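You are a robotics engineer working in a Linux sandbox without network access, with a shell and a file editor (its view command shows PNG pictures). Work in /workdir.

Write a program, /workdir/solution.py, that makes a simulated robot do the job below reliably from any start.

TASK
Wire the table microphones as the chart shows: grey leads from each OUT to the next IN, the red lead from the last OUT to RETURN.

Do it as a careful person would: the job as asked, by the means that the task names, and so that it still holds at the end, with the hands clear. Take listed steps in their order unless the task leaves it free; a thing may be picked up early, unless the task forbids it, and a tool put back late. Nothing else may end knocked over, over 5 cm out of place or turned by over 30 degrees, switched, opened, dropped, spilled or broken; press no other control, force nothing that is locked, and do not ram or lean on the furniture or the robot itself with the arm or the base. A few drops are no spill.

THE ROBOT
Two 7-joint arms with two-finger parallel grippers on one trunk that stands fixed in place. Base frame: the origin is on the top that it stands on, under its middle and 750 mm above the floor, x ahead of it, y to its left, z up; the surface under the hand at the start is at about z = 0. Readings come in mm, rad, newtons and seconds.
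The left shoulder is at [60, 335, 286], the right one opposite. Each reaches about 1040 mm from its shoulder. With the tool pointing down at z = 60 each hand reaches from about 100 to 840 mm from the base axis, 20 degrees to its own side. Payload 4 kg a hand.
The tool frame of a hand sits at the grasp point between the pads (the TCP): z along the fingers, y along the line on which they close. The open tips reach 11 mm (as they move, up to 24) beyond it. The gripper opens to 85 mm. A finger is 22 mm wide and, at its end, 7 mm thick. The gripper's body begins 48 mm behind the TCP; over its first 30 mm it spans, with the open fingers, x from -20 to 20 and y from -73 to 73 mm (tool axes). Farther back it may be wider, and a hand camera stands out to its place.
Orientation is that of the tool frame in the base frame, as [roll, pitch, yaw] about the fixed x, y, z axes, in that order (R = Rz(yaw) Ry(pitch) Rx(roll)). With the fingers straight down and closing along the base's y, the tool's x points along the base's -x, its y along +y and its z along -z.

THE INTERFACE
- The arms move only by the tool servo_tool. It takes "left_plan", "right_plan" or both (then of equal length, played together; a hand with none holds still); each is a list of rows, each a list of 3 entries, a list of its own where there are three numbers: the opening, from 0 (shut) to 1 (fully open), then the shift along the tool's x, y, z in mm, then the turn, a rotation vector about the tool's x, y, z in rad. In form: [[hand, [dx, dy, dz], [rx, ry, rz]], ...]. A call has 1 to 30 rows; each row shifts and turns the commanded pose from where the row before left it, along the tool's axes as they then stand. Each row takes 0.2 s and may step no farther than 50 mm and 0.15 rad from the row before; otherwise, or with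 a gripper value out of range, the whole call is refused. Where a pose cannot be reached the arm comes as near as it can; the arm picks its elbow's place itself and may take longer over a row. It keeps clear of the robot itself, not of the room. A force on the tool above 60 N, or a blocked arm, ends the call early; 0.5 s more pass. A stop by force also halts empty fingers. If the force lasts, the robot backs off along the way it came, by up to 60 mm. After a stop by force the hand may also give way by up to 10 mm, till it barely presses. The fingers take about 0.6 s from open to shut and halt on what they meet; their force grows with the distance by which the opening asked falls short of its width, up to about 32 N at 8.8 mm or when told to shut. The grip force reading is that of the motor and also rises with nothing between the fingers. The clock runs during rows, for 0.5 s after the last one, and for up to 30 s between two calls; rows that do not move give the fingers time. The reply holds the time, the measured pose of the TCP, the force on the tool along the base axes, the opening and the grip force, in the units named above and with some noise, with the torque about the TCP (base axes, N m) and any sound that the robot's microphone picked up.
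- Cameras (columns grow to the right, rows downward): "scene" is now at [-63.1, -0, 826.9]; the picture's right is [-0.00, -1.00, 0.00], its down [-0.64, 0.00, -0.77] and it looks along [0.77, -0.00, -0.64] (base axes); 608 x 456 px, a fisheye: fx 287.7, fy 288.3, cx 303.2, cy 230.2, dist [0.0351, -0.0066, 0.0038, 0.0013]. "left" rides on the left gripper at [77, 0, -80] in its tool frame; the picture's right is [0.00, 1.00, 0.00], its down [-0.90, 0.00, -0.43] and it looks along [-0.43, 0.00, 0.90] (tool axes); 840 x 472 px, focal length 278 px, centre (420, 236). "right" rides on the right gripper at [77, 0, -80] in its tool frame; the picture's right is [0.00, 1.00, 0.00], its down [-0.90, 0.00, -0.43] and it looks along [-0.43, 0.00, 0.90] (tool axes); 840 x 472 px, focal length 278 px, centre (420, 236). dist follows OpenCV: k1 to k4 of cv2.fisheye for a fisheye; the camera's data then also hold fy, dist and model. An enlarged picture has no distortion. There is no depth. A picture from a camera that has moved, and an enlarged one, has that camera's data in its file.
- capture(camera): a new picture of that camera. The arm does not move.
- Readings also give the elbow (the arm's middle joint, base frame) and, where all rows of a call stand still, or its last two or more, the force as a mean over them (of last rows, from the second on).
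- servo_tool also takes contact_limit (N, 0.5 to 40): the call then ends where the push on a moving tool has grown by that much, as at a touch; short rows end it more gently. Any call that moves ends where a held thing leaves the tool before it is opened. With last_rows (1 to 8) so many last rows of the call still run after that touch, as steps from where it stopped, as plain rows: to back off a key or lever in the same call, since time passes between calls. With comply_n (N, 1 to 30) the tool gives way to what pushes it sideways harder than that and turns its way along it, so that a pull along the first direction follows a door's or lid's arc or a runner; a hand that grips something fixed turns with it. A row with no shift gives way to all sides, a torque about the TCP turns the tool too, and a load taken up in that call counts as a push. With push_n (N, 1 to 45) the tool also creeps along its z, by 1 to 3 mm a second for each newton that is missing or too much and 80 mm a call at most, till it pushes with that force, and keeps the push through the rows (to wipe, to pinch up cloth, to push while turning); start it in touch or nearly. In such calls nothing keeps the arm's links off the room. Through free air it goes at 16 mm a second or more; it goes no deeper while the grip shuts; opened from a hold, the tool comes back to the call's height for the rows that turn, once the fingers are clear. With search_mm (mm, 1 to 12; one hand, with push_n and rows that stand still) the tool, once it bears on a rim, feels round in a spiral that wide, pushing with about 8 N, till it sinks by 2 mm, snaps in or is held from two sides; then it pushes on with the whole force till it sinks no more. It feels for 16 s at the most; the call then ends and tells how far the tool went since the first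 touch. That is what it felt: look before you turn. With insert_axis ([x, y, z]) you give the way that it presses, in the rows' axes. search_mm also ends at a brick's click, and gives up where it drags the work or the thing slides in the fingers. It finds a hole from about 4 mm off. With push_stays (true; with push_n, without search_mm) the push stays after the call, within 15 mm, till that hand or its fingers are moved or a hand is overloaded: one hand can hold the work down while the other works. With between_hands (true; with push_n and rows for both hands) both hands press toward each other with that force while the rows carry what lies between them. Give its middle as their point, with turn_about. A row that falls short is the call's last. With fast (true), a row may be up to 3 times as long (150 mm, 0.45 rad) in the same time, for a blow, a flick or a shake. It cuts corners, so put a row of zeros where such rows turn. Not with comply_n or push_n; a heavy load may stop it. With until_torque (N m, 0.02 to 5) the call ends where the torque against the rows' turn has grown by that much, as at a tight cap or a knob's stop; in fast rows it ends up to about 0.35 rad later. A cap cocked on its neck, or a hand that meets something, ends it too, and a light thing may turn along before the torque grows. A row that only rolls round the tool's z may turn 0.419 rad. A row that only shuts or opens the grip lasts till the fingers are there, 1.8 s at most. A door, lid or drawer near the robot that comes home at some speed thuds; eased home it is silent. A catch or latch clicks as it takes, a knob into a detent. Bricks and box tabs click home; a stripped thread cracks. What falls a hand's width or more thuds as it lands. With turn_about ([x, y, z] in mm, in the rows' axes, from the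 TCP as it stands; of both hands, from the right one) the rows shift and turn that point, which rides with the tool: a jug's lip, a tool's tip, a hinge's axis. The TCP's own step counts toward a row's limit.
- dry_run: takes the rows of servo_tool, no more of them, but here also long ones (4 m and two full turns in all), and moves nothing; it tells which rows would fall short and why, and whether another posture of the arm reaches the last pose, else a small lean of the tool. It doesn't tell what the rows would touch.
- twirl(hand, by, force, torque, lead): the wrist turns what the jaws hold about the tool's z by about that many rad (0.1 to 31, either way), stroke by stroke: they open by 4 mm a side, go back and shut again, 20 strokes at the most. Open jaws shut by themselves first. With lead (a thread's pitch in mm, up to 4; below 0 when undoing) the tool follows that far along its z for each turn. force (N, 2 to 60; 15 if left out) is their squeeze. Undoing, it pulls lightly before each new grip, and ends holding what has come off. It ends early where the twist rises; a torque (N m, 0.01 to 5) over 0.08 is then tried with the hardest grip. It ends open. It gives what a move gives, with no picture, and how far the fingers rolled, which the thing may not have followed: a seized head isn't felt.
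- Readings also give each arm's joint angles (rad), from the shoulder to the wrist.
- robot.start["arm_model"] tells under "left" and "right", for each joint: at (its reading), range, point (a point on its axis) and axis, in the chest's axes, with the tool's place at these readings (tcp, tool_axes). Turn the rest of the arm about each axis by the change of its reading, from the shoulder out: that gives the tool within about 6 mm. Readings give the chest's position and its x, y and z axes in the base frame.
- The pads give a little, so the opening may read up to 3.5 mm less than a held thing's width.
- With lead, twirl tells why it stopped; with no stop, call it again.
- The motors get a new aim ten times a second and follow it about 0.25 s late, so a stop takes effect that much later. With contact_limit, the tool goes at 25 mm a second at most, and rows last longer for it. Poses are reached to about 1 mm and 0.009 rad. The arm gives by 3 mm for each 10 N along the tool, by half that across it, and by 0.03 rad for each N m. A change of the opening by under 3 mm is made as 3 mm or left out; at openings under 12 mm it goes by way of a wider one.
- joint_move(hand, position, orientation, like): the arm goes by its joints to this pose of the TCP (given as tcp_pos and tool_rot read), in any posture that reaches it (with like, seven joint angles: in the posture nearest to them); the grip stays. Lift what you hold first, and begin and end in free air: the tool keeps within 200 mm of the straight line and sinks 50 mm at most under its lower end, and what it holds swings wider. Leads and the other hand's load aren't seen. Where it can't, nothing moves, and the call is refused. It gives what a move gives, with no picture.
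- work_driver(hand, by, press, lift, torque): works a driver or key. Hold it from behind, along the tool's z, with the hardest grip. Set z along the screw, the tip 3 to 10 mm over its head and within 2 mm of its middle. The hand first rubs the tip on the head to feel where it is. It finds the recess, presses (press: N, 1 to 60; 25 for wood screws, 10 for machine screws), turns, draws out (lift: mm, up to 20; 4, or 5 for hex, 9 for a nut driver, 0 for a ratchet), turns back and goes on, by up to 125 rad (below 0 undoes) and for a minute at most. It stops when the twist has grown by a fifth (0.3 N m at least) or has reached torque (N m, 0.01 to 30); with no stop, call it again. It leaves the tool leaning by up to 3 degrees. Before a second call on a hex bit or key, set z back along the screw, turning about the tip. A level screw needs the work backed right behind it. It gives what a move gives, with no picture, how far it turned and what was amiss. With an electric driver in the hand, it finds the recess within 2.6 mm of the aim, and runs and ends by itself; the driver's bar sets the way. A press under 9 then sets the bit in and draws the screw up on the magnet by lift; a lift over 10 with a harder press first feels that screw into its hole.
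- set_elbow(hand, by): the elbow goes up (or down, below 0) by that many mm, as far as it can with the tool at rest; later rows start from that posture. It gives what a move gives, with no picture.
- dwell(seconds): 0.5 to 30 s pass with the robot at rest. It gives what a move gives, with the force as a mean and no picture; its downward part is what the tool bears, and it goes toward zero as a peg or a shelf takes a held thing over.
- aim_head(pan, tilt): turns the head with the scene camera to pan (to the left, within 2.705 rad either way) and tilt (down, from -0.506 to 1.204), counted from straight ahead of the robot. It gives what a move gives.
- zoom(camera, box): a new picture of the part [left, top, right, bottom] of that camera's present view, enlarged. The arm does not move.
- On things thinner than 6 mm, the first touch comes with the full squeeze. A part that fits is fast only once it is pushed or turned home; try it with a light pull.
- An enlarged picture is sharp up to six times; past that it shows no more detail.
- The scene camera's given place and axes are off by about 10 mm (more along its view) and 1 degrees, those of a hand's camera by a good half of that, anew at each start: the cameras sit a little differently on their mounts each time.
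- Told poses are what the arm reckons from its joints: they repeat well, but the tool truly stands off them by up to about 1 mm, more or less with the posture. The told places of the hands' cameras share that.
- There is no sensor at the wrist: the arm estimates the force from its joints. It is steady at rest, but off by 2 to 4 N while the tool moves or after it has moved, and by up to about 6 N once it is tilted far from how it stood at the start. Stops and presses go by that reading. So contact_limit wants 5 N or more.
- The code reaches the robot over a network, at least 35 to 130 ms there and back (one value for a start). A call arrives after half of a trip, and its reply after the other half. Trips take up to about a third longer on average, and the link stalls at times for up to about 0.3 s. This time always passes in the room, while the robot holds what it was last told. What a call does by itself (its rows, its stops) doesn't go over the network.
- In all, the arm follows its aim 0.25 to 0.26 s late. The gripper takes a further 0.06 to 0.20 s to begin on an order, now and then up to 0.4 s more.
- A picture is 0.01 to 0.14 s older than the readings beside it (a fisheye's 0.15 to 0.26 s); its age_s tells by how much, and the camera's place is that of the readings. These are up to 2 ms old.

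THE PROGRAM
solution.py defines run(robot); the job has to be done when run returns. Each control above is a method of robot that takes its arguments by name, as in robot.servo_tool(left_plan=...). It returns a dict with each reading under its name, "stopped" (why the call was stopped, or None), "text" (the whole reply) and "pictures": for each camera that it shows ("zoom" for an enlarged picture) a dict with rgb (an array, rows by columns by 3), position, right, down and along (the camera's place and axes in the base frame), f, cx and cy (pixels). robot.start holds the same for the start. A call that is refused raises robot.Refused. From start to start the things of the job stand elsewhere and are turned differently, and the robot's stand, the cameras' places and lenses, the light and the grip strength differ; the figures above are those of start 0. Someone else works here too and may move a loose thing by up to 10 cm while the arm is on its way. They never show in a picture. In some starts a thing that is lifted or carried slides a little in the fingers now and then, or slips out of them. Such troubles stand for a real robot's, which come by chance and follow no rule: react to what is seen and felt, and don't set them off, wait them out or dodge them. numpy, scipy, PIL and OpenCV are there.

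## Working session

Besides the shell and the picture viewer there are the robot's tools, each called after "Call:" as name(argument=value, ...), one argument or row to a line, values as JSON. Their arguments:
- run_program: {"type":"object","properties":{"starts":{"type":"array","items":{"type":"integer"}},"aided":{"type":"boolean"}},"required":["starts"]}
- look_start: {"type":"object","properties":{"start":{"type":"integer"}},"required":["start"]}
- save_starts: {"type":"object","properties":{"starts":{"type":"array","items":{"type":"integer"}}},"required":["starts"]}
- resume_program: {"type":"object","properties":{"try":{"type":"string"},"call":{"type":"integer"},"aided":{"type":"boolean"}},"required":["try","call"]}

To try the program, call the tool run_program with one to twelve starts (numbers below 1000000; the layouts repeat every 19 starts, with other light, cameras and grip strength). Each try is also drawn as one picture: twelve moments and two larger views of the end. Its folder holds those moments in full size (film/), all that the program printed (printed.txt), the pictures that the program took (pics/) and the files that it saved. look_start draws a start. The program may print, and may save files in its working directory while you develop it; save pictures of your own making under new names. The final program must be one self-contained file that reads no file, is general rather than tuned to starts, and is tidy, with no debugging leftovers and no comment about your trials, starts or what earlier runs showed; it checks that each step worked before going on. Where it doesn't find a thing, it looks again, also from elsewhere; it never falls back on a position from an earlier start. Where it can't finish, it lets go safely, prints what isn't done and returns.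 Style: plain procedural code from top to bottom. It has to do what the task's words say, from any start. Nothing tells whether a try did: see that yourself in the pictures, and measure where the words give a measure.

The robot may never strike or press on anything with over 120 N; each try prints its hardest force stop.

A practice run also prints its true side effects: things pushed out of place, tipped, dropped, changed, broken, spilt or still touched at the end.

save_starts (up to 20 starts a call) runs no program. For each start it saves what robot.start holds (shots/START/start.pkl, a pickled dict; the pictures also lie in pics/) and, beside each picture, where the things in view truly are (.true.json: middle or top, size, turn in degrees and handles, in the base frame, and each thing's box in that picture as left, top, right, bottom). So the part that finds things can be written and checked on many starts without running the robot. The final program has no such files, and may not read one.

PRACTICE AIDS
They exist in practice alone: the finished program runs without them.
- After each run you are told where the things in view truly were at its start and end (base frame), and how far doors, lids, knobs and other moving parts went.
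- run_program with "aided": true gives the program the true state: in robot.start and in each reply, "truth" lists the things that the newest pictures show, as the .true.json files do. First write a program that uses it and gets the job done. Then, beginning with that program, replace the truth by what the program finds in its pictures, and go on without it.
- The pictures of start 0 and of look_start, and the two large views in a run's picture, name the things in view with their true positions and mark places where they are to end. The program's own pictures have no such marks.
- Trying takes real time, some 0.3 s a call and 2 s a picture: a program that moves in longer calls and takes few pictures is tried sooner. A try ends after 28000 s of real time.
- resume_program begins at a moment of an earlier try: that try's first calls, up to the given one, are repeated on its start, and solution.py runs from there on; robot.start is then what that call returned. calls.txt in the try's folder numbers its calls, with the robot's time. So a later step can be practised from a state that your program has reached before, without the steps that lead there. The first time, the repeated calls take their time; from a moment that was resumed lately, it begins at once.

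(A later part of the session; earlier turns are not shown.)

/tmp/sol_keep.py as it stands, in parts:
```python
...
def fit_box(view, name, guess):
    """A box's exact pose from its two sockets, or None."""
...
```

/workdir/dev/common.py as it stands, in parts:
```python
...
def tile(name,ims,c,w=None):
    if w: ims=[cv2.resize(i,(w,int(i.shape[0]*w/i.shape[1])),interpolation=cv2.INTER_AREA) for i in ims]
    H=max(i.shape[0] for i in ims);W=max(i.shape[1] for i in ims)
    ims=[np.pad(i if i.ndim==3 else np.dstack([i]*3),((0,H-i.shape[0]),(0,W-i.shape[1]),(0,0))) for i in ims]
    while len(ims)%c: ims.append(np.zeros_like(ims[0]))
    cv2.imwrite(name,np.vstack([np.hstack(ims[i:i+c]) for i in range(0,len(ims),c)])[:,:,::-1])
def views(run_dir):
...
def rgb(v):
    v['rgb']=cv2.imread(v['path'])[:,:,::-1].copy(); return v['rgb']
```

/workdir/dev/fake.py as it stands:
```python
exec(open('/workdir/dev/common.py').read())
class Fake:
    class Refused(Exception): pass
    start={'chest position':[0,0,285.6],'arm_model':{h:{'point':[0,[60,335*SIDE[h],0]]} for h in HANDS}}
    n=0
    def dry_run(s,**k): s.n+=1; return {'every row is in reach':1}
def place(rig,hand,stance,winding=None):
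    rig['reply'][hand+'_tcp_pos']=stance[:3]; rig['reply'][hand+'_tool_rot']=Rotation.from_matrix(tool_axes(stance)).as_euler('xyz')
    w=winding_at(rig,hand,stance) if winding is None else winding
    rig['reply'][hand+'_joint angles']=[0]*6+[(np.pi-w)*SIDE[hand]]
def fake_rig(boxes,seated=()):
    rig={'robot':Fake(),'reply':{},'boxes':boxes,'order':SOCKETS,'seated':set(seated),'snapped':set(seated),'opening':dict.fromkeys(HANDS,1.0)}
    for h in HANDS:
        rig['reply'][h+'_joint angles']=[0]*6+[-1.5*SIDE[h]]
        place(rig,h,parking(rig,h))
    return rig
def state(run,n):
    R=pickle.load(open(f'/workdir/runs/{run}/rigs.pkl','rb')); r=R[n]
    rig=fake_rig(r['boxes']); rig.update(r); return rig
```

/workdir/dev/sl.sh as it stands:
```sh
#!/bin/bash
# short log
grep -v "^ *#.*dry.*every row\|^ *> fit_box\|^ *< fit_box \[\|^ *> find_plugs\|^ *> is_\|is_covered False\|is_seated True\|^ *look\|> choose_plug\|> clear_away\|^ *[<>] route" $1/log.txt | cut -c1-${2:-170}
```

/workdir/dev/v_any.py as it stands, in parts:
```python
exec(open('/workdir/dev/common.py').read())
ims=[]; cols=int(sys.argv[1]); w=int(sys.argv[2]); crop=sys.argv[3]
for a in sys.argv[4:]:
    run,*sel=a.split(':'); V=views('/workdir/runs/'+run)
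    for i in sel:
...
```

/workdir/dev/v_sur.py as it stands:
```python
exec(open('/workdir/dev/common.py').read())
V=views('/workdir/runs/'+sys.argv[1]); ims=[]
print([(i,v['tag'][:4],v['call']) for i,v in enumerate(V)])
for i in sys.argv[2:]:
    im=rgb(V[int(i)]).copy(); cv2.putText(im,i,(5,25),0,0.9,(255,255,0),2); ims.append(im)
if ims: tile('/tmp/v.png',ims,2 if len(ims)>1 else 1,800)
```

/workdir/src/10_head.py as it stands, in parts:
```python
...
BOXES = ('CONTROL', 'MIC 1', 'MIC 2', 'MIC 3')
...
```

```bash
cd /workdir && dev/sl.sh runs/025_start35 140 | grep -v " dry " | grep -v "^ *#.* [LR] [0-9]* \[.* w .*[0-9]\] *$" | head -70; python dev/v_sur.py 025_start35
```

```text
> choose_order 0
  < find_plugs ([547.8 29.09 -1.33],[246.8 -11.5 -1.86],[461.4 62.57 -0.81],[399.5 -2.58 -0.98],..6)
< choose_order ((MIC 3,IN),(MIC 2,OUT),(MIC 2,IN),(MIC 1,OUT),..8)
STATE at call 11
> serve (MIC 3,IN) 1 0
  < find_plugs ([461.5 62.33 -0.81],[339.2 -18.21 -1.68],[399.2 -0.55 -0.99],[249.7 -12.61 -1.68])
  < find_plugs ([188.6 153 -1.86])
  < choose_plug ([249.7 -12.61 -1.68],[254.9 16.2 1.41 255.4 19.16 1.41 ..],True)
  > plan_insertion (MIC 3,IN) [249.7 -12.61 -1.68] 1.8
  < plan_insertion {}
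  > measure_box left MIC 3
  > hold_down right [175.5 -165 90.31 -1.64 0 -0.25]
    #21 R 10 contact_limit=6 [175.7 -165.9 90.2] F [-0 0 1] w [0] el [202 -284 679] q [0.35 0.77] stopped in row 10 (right hand): LIMIT 
    #22 R 5 push_n=36 push_stays=True [175.6 -165.8 89.7] F [2 -5 36] w [0] el [201 -284 679] q [0.36 0.76]  
  > measure_box left MIC 3
  > pick_plug grey [249.7 -12.61 -1.68]
    < find_plugs ([247.6 -13.37 -1.76])
    #27 L 5 contact_limit=8 [250.1 -0.8 27.3] F [1 -1 0] w [25.6] el [262 180 623] q [0.66 -2.23]  
  < pick_plug ([247.6 -13.37 -1.76],2.59)
  > push_home left (MIC 3,IN) 0.25 2.59
    #36 L 27 contact_limit=20 [156.5 -48.2 50.9] F [0 1 -1] w [15.1] el [153 134 646] q [1.15 -2.6] stopped in row 22 (left hand): LIMIT sna
  < push_home True
STATE at call 39
> serve (MIC 2,OUT) 1 0
  < find_plugs ([458.2 60.39 -0.48],[549.5 30.96 -1.18])
  < find_plugs ([189.4 152.9 -1.71])
  < choose_plug (None,[305.1 27.4 1.84 304.3 30.29 1.84 ..],False)
  > plan_pull (MIC 2,OUT) [305.1 27.4 1.84 304.3 30.29 1.84 ..] (55,35)
    > plan_shift [269.6 61.98 0.1] [214.9 56.48 0.1] 0.3 5 (0,3.14)
    < plan_shift {}
  < plan_pull {}
  > pull_cable
    #51 L 5 contact_limit=8 [261.5 61 25.1] F [0 -1 0] w [21.2] el [223 155 632] q [0.84 1.31]  
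    #56 L 7 contact_limit=5 [206.1 55.8 28.7] F [0 -0 1] w [2.3] el [177 135 640] q [1.05 1.14]  
STATE at call 58
> serve (MIC 2,OUT) 2 0
  < find_plugs ([405 63.3 -0.48],[551.4 31.05 -1.18],[311.5 -3.43 -0.83],[295.9 -13.06 -0.83])
  < find_plugs ([190.3 152.9 -1.71])
  < choose_plug ([295.9 -13.06 -0.83],[277.6 4.82 2.36 275.5 6.94 2.36 ..],False)
  > plan_pull (MIC 2,OUT) [277.6 4.82 2.36 275.5 6.94 2.36 ..] (55,35)
    > plan_shift [229.9 71.98 0.06] [175 68.75 0.06] 0.3 5 (0,3.14)
    < plan_shift {}
  < plan_pull {}
  > pull_cable
    #67 L 5 contact_limit=8 [222.1 71.3 25.1] F [-2 1 2] w [21.2] el [186 140 639] q [1.01 1.28]  
    #71 L 7 contact_limit=5 [166.2 68.4 28.3] F [1 0 -0] w [2.3] el [134 124 645] q [1.25 1.1]  
STATE at call 73
> serve (MIC 2,OUT) 3 0
  < find_plugs ([364.2 67.57 -0.66],[275.7 3.03 -1.01],[252 -6.9 -1.18],[550.8 30.88 -1.18])
  < find_plugs ([189.7 151.8 -1.71])
  < choose_plug ([252 -6.9 -1.18],[240.8 17.42 2.36 238.7 19.54 2.36 ..],False)
  > plan_pull (MIC 2,OUT) [240.8 17.42 2.36 238.7 19.54 2.36 ..] (55,35)
    > plan_shift [203.6 86.19 0.12] [149 79.74 0.12] 0.3 5 (0,3.14)
    < plan_shift {}
  < plan_pull {}
  > pull_cable
    #82 L 5 contact_limit=8 [194.8 85.2 25] F [-0 0 2] w [21.6] el [149 128 644] q [1.18 1.25]  
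    #84 L 7 contact_limit=5 [140.7 79 28.2] F [0 -1 -1] w [2.3] el [99 118 647] q [1.41 1.1]  
STATE at call 86
> serve (MIC 2,OUT) 4 0
  < find_plugs ([337 69.4 -0.83],[546.6 31.65 -1.36])
  < find_plugs ([188.5 153.6 -1.88])
  < choose_plug (None,[189.7 71.74 1.59 189.7 74.74 1.59 ..],False)
  > plan_pull (MIC 2,OUT) [189.7 71.74 1.59 189.7 74.74 1.59 ..] (55,35)
    > plan_shift [159.7 106.2 0.3] [107.2 89.96 0.3] 0.3 5 (0,3.14)
    < plan_shift {}
  < plan_pull {}
  > pull_cable
    #95 L 5 contact_limit=8 [151 103.2 24.9] F [-1 -2 1] w [21.2] el [100 116 646] q [1.41 1.1] stopped in row 5 (left hand): LIMIT 
    #97 L 7 contact_limit=5 [99.1 87.7 29.3] F [0 -0 1] w [2.3] el [63 118 649] q [1.58 0.97]  
[(0, 'surv', 11), (1, 'surv', 14), (2, 'meas', 19), (3, 'meas', 23), (4, 'pick', 25), (5, 'inha', 31), (6, 'surv', 46), (7, 'surv', 62), (8, 'surv', 77), (9, 'surv', 90), (10, 'surv', 103), (11, 'surv', 247), (12, 'surv', 261), (13, 'pick', 268), (14, 'surv', 275), (15, 'meas', 280), (16, 'meas', 284), (17, 'pick', 286), (18, 'surv', 299), (19, 'pick', 306), (20, 'surv', 313), (21, 'pick', 320), (22, 'surv', 327), (23, 'surv', 333), (24, 'meas', 338), (25, 'meas', 342), (26, 'pick', 344), (27, 'surv', 354), (28, 'meas', 359), (29, 'meas', 363), (30, 'pick', 365), (31, 'surv', 378), (32, 'meas', 383), (33, 'meas', 387), (34, 'pick', 389)]
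```

```bash
cd /workdir && python dev/v_sur.py 025_start35 1 6 7 22 >/dev/null
```

```text
(no output)
```

View /tmp/v.png

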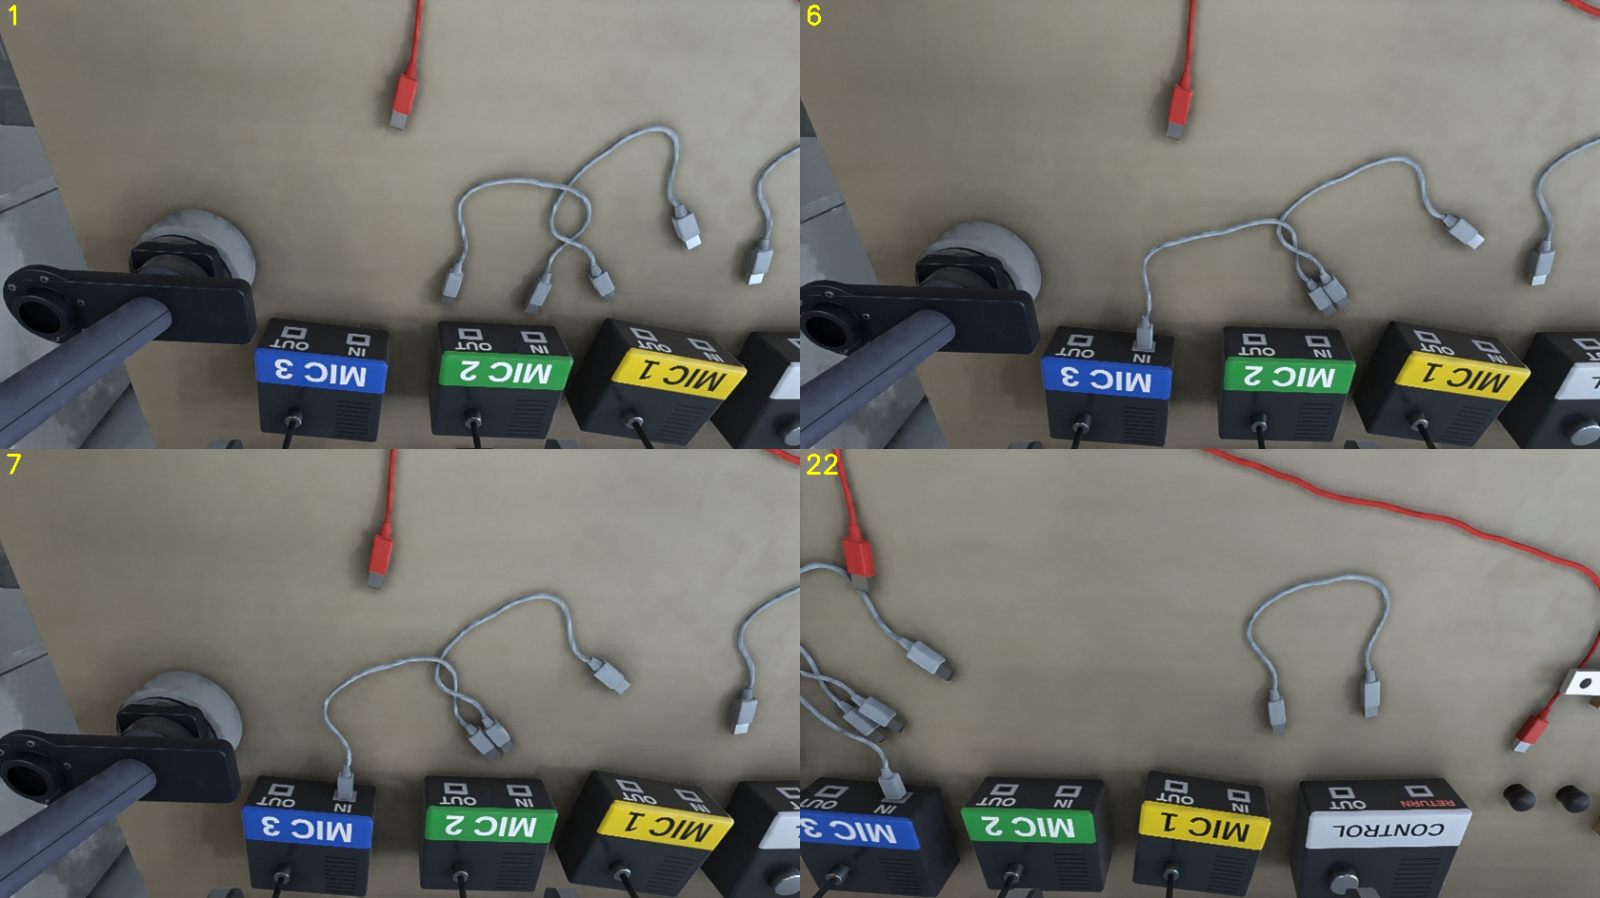

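```bash
cd /workdir && python dev/v_sur.py 025_start26; python dev/v_sur.py 025_start32; dev/sl.sh runs/025_start26 140 | grep -v " dry " | grep -v "^ *#.* [LR] [0-9]* \[.* w .*[0-9]\] *$" | awk '/serve \(MIC 3,OUT\)/,0' | head -60
```

```text
[(0, 'surv', 11), (1, 'surv', 14), (2, 'meas', 19), (3, 'meas', 23), (4, 'pick', 25), (5, 'inha', 30), (6, 'surv', 42), (7, 'meas', 47), (8, 'meas', 51), (9, 'pick', 53), (10, 'inha', 58), (11, 'surv', 68), (12, 'meas', 73), (13, 'meas', 77), (14, 'surv', 83), (15, 'meas', 88), (16, 'meas', 92), (17, 'surv', 98), (18, 'meas', 103), (19, 'meas', 107), (20, 'pick', 109), (21, 'inha', 114), (22, 'surv', 125), (23, 'meas', 130), (24, 'meas', 134), (25, 'pick', 136), (26, 'inha', 142), (27, 'surv', 153), (28, 'meas', 158), (29, 'meas', 162), (30, 'pick', 164), (31, 'inha', 169), (32, 'surv', 179), (33, 'meas', 184), (34, 'meas', 188), (35, 'pick', 190), (36, 'inha', 196), (37, 'surv', 210), (38, 'surv', 213), (39, 'surv', 216), (40, 'meas', 241), (41, 'surv', 244), (42, 'surv', 247), (43, 'surv', 250), (44, 'surv', 268), (45, 'surv', 271), (46, 'surv', 274), (47, 'surv', 294), (48, 'surv', 297), (49, 'surv', 300), (50, 'surv', 317), (51, 'surv', 320)]
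[(0, 'surv', 11), (1, 'surv', 14), (2, 'meas', 19), (3, 'meas', 23), (4, 'pick', 25), (5, 'inha', 31), (6, 'surv', 41), (7, 'meas', 46), (8, 'meas', 50), (9, 'pick', 52), (10, 'inha', 57), (11, 'surv', 67), (12, 'meas', 72), (13, 'meas', 76), (14, 'pick', 78), (15, 'inha', 83), (16, 'surv', 100), (17, 'meas', 105), (18, 'meas', 109), (19, 'pick', 111), (20, 'inha', 116), (21, 'surv', 126), (22, 'meas', 131), (23, 'meas', 135), (24, 'pick', 137), (25, 'inha', 146), (26, 'surv', 156), (27, 'meas', 161), (28, 'meas', 165), (29, 'pick', 167), (30, 'inha', 174), (31, 'surv', 186), (32, 'meas', 191), (33, 'meas', 195), (34, 'pick', 197), (35, 'inha', 206), (36, 'surv', 218), (37, 'meas', 223), (38, 'meas', 227), (39, 'pick', 229), (40, 'inha', 234), (41, 'surv', 247), (42, 'surv', 261), (43, 'surv', 266), (44, 'surv', 269), (45, 'meas', 274), (46, 'meas', 278), (47, 'pick', 280), (48, 'inha', 285), (49, 'surv', 296), (50, 'surv', 299)]
> serve (MIC 3,OUT) 1 0
  < find_plugs ()
  < find_plugs ()
  < choose_plug MISS no loose red plug is in sight
< serve MISS no loose red plug is in sight
STATE at call 210
> serve (MIC 3,OUT) 2 1
  < find_plugs ()
  < find_plugs ()
  < choose_plug MISS no loose red plug is in sight
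< serve MISS no loose red plug is in sight
STATE at call 213
> serve (MIC 3,OUT) 3 2
  < find_plugs ()
  < find_plugs ([126.3 179.4 -1.73])
  < choose_plug ([126.3 179.4 -1.73],[130.4 208.1 1.46 130.7 211.1 1.46 ..],True)
  > plan_insertion (MIC 3,OUT) [126.3 179.4 -1.73] 1.8
  < plan_insertion None
  > plan_insertion (MIC 3,OUT) [95.16 -24.11 -1.45] 1.8
  < plan_insertion None
  > make_room (MIC 3,OUT)
    #237 L 6 contact_limit=8 [179.2 -32.3 66.9] F [0 1 0] w [0] el [124 145 658] q [1.27 -2.54]  
    #238 L 14 contact_limit=25 [193 -64.3 66.2] F [0 10 2] w [0] el [123 126 648] q [1.3 -2.56]  
    > measure_box left MIC 3
STATE at call 241
> serve (MIC 3,OUT) 4 0
  < find_plugs ()
  < find_plugs ()
  < choose_plug MISS no loose red plug is in sight
< serve MISS no loose red plug is in sight
STATE at call 244
> serve (MIC 3,OUT) 5 1
  < find_plugs ()
  < find_plugs ()
  < choose_plug MISS no loose red plug is in sight
< serve MISS no loose red plug is in sight
STATE at call 247
> serve (MIC 3,OUT) 6 2
  < find_plugs ()
  < find_plugs ([126.5 180.3 -1.71])
  < choose_plug ([126.5 180.3 -1.71],[130.2 207.1 1.43 130.6 210 1.43 ..],True)
  > plan_insertion (MIC 3,OUT) [126.5 180.3 -1.71] 1.8
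  < plan_insertion None
  > plan_insertion (MIC 3,OUT) [118.2 -31.19 -1.66] 1.8
  < plan_insertion {}
  > resting_place (MIC 3,OUT)
    > plan_insertion (MIC 3,OUT) [143.7 6.66 -1.66] 1.8
    < plan_insertion {}
  < resting_place [142.4 -8.28 -1.66]
  > plan_shift [126.5 180.3 -1.71] [142.4 -8.28 -1.66] 1.8 48 (0)
  < plan_shift None
  > plan_pull (MIC 3,OUT) [130.2 207.1 1.43 130.6 210 1.43 ..] (100,55,35)
    > plan_shift [131.5 228 -1.57] [131.8 328 -1.57] 0.3 5 (0,3.14)
    < plan_shift None
    > plan_shift [131.5 228 -1.57] [131.7 283 -1.57] 0.3 5 (0,3.14)
    < plan_shift {}
  < plan_pull {}
  > pull_cable
    #260 L 5 contact_limit=8 [130.8 209.7 25.9] F [-0 -0 2] w [21.6] el [53 26 577] q [1.61 0.43]  
    #263 L 7 contact_limit=5 [131.7 264.8 30.6] F [1 -1 0] w [2.9] el [66 30 581] q [1.57 0.45]  
```

```bash
cd /workdir && cat dev/v_any.py | head -12; python - <<'E'
exec(open('/workdir/dev/common.py').read())
ims=[]
for r,i in (('025_start32',41),('025_start32',42),('025_start32',44),('025_start26',37),('025_start26',39),('025_start26',13),('025_start26',16),('025_start26',19),('025_start32',15)):
    v=views('/workdir/runs/'+r)[i]; im=rgb(v).copy(); cv2.putText(im,f'{r[-2:]}:{i}',(5,30),0,1.1,(255,255,0),2); ims.append(im)
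tile('/tmp/v.png',ims,3,600)
E
dev/sl.sh runs/025_start32 160 | grep -v " dry " | awk '/serve \(MIC 2,IN\) 1/,/STATE at call 9/' | sed -n '12,24p'; dev/sl.sh runs/025_start32 140 | grep -v " dry " | grep -v "^ *#.* [LR] [0-9]* \[.* w .*[0-9]\] *$" | awk '/serve \(CONTROL,RETURN\)/,0' | head -40
```

```text
exec(open('/workdir/dev/common.py').read())
ims=[]; cols=int(sys.argv[1]); w=int(sys.argv[2]); crop=sys.argv[3]
for a in sys.argv[4:]:
    run,*sel=a.split(':'); V=views('/workdir/runs/'+run)
    for i in sel:
        im=rgb(V[int(i)]).copy()
        if crop!='-': im=im[:,int(crop):-int(crop)].copy()
        im=np.uint8(255*(im/255.)**0.75)
        cv2.putText(im,run[-2:]+':'+i,(5,25),0,0.9,(255,255,0),2); ims.append(im)
tile('/tmp/v.png',ims,cols,w)
  > hold_down right [406.4 -150.6 89.3 4 0 0]
    #74 R 10 contact_limit=6 [407 -150.4 90] F [-2 -1 4] w [0] el [275 -293 646] q [0.2 0.06] stopped in row 10 (right hand): LIMIT 
    #75 R 5 push_n=36 push_stays=True [407 -150.4 89.8] F [-10 -5 38] w [0] el [275 -294 646] q [0.19 0.06]  
  > measure_box left MIC 2
  > pick_plug grey [462.7 2.3 4.85]
    #77 L 6 [460.5 14 86.9] F [-2 0 -1] w [25.5] el [280 208 623] q [0.52 -2]  
    < find_plugs ([462.9 1.3 4.89])
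    #79 L 2 [461.2 12.4 43.9] F [-1 -0 0] w [25.5] el [301 192 602] q [0.54 -2]  
    #80 L 5 contact_limit=8 [460.7 13.3 27.1] F [-2 -0 0] w [25.5] el [315 193 592] q [0.51 -1.97]  
    #81 L 2 [460.7 13.3 27.2] F [-1 -0 0] w [15.2] el [315 193 592] q [0.51 -1.97]  
  < pick_plug ([462.9 1.3 4.89],2.19)
  #82 L 14 [374 -2.8 50.8] F [-2 -1 -1] w [15.2] el [264 188 625] q [0.63 -2.03]  
  > push_home left (MIC 2,IN) 0.25 2.19
> serve (CONTROL,RETURN) 1 0
  < find_plugs ()
  < find_plugs ([820.1 61.09 4.84])
  < choose_plug ([820.1 61.09 4.84],[816.1 89.76 8.14 815.2 92.64 8.14 ..],True)
  > plan_insertion (CONTROL,RETURN) [820.1 61.09 4.84] 1.8
  < plan_insertion None
  > resting_place (CONTROL,RETURN)
    > plan_insertion (CONTROL,RETURN) [696.5 -7.77 -1.37] 1.8
    < plan_insertion {}
  < resting_place [699.4 -22.48 -1.37]
  > plan_shift [820.1 61.09 4.84] [699.4 -22.48 -1.37] 1.8 48 (0)
  < plan_shift None
  > plan_pull (CONTROL,RETURN) [816.1 89.76 8.14 815.2 92.64 8.14 ..] (100,55,35)
    > plan_shift [813.3 110.5 -1.5] [806.7 210.3 -1.5] 0.3 5 (0,3.14)
    < plan_shift None
    > plan_shift [813.3 110.5 -1.5] [809.7 165.4 -1.5] 0.3 5 (0,3.14)
    < plan_shift None
    > plan_shift [813.3 110.5 -1.5] [811 145.4 -1.5] 0.3 5 (0,3.14)
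    < plan_shift None
    > plan_shift [811.7 128.4 -1.41] [796 227.2 -1.41] 0.3 5 (0,3.14)
    < plan_shift {}
  < plan_pull {}
  > pull_cable
    #254 L 5 contact_limit=8 [808.7 146.1 26.5] F [-3 1 2] w [20.9] el [475 337 353] q [-0 -1.53]  
    #256 L 12 contact_limit=5 [793.7 245.1 29.3] F [-2 -1 -1] w [2.7] el [468 394 368] q [-0.14 -1.4]  
STATE at call 258
> serve (CONTROL,RETURN) 2 0
  < find_plugs ()
  < find_plugs ()
  < choose_plug MISS no loose red plug is in sight
< serve MISS no loose red plug is in sight
STATE at call 261
> serve (CONTROL,RETURN) 3 1
  < find_plugs ()
  < find_plugs ()
  < choose_plug MISS no loose red plug is in sight
< serve MISS no loose red plug is in sight
STATE at call 266
> serve (CONTROL,RETURN) 4 2
  < find_plugs ([359.2 -44.67 4.84])
```

View /tmp/v.png

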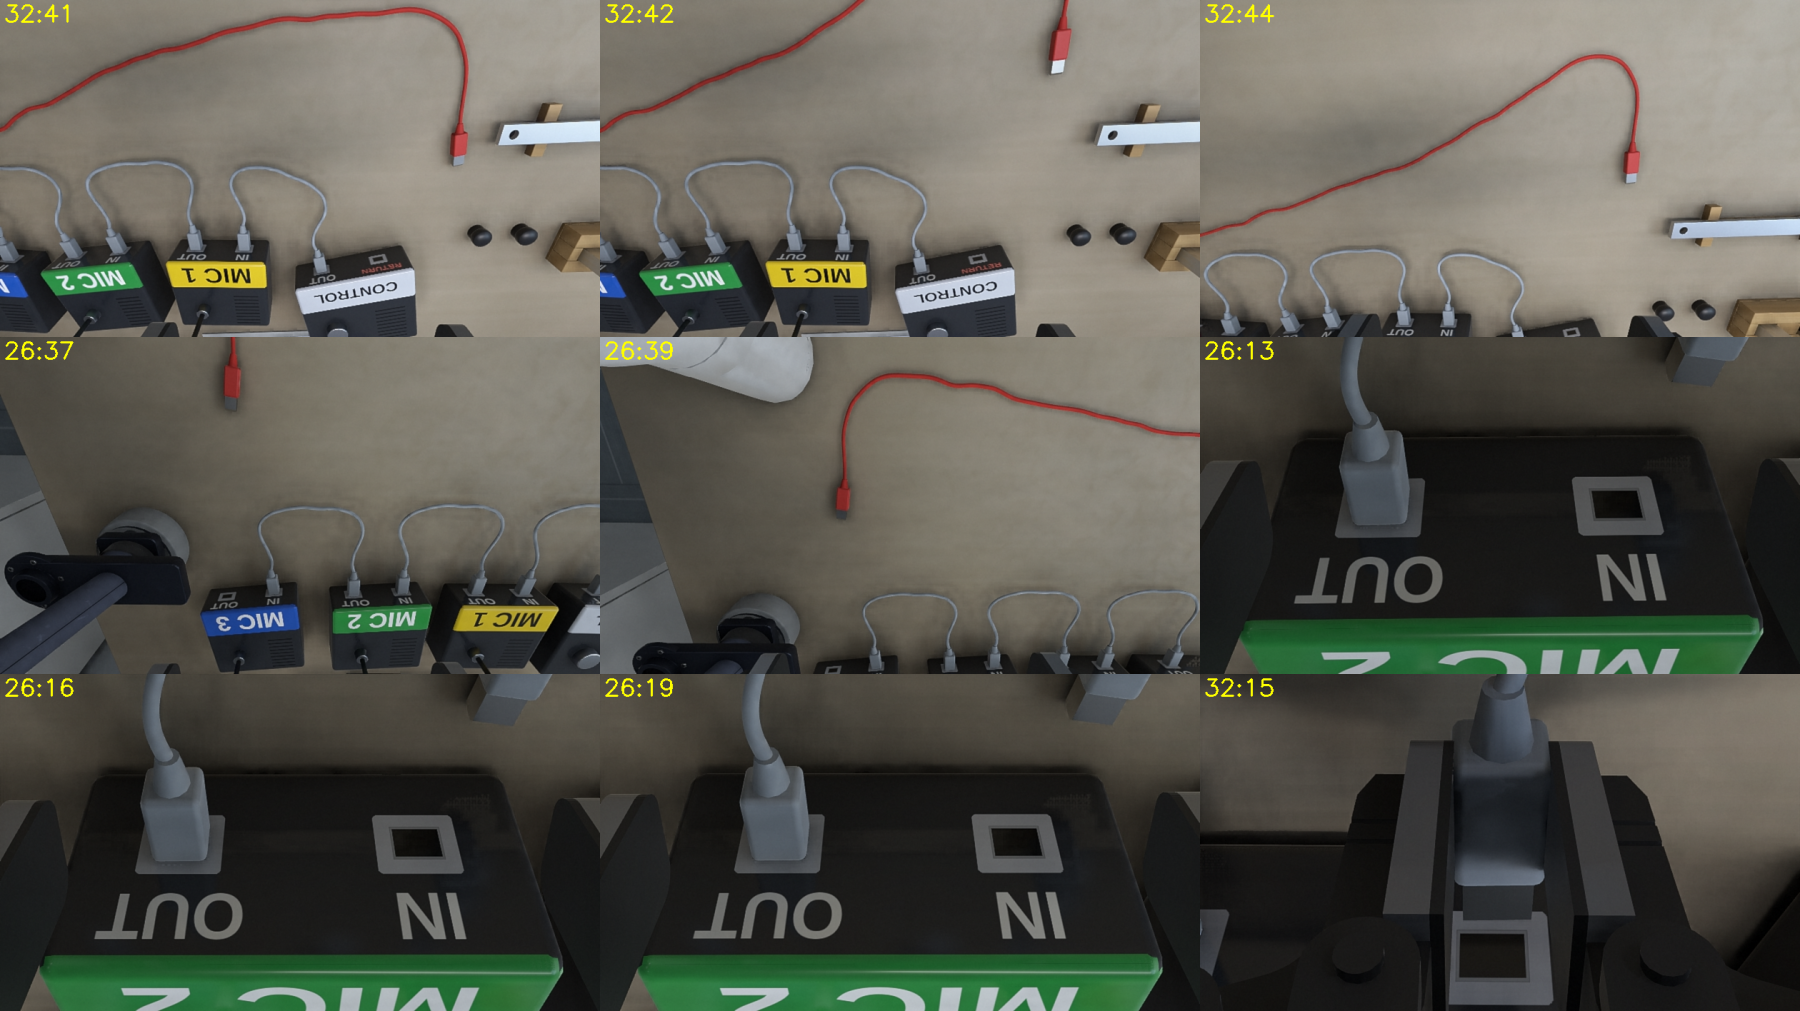

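```bash
cd /workdir && cat > dev/t_fit.py <<'E'
exec(open('/workdir/dev/fake.py').read())
_fe=fit_edges; last={}
def fit_edges(*a):
    r=_fe(*a); last['g']=r[1]; last['p']=r[0]; last['b']=a[3]; return r
for run in sys.argv[1:]:
    run,*sel=run.split(':')
    V=views('/workdir/runs/'+run); out=[]
    for i,v in enumerate(V):
        if v['tag']!='measure_box' or (sel and str(i) not in sel): continue
        rgb(v); name=min(BOXES,key=lambda n:np.linalg.norm(v['boxes'][n][:2]-v['target'][:2]))
        p=fit_box(v,name,v['boxes'][name]); sh=[x.mean() for x in np.split(last['g'],2)]
        if sel: print(i,name,v['boxes'][name],last['b'],last['p'],[int(x.sum()) for x in np.split(last['g'],16)],p is not None)
        out.append('%d/%d%s'%(100*max(sh),100*min(sh),'' if p is not None else '!'))
    print(run,*out)
E
python dev/t_fit.py 025_start26:12:13:16:19 025_start26 025_start32 025_start12 025_start18 025_start24 025_start35;  dev/sl.sh runs/025_start32 190 | grep -v " dry " | awk '/push_home left \(MIC 2,IN\)/,/STATE/' | head -14
```

```text
12 MIC 2 [308.18 -57.84  -1.5 ] [308.18 -57.84  -1.5 ] [308.6  -58.65  -1.49] [10, 10, 10, 10, 10, 10, 10, 10, 10, 10, 2, 0, 0, 0, 0, 0] True
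13 MIC 2 [308.6  -58.65  -1.49] [307.1  -57.15  -1.49] [308.65 -58.77  -1.49] [10, 10, 10, 10, 10, 10, 10, 10, 10, 0, 2, 0, 0, 0, 0, 0] False
16 MIC 2 [308.57 -58.7   -1.49] [308.57 -58.7   -1.53] [308.66 -59.09  -1.49] [10, 10, 10, 10, 10, 10, 10, 10, 10, 0, 2, 0, 0, 0, 0, 0] False
19 MIC 2 [308.63 -59.02  -1.49] [307.13 -57.52  -1.49] [308.51 -58.95  -1.49] [10, 10, 10, 10, 10, 10, 10, 10, 10, 2, 2, 0, 0, 0, 0, 0] True
025_start26 100/27 100/15! 100/15! 100/17
025_start26 100/100 100/100 100/100 100/100 100/27 100/15! 100/27 100/15! 100/17 100/17 100/100 100/100 100/28 100/30 100/62 100/62 100/37
025_start32 100/100 100/100 100/100 100/100 100/27 100/27 100/23 100/25 100/100 100/100 100/25 100/28 100/53 100/62 100/37 100/37 100/17 100/17
025_start12 100/100 100/100 100/100 100/100 100/38 100/38 100/100 100/100 100/40 100/40 100/100 100/100 100/40 100/40 100/37 100/38
025_start18 100/100 100/100 100/100 100/100 100/38 100/38 100/100 100/100 100/36 100/36 100/100 100/100 100/40 100/40 100/36 100/36
025_start24 100/100 100/100 100/100 100/100 100/18 100/40 100/100 100/100 100/37 100/40 100/100 100/100 100/38 100/40 100/38 100/38 100/38
025_start35 100/100 100/100 100/100 100/100 100/100 100/100 100/100 100/100 100/100 100/100
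  > push_home left (MIC 2,IN) 0.25 2.19
    #84 L 5 [376.3 -17.1 50.4] F [-1 1 -0] w [15.2] el [265 179 621] q [0.65 -2.04]  
    #85 L 2 [375.8 -16.1 51] F [-1 -0 -0] w [15.2] el [265 180 622] q [0.65 -2.04]  
    #86 L 27 contact_limit=20 [376.1 -29.9 49.8] F [-1 2 -2] w [14.8] el [259 164 618] q [0.72 -2.08] stopped in row 17 (left hand): LIMIT 
    #87 L 19 contact_limit=30 [376.3 -33 49.5] F [-2 1 -2] w [14.8] el [255 156 615] q [0.75 -2.11] stopped in row 14 (left hand): LIMIT 
  < push_home False
< serve MISS the plug did not snap in
  #88 L 6 [374.4 1.9 50.7] F [-1 -2 -1] w [14.8] el [266 190 625] q [0.62 -1.99]  
  #89 L 11 [461.1 13.3 39.1] F [-1 -0 1] w [14.8] el [304 192 600] q [0.53 -1.95]  
  #90 L 3 contact_limit=6 [460.6 12.7 30] F [-2 0 1] w [14.8] el [310 190 594] q [0.53 -1.95] stopped in row 3 (left hand): LIMIT 
  #91 L 2 [460.6 12.7 30.3] F [-2 0 1] w [27] el [310 190 594] q [0.53 -1.95]  
  #92 L 4 [458.8 22.7 84.5] F [-2 0 -1] w [27] el [275 206 626] q [0.55 -1.97]  
  #93 R 3 [406.8 -150.8 107.5] F [-3 -1 0] w [0] el [262 -300 654] q [0.18 0.09]  
STATE at call 93
```

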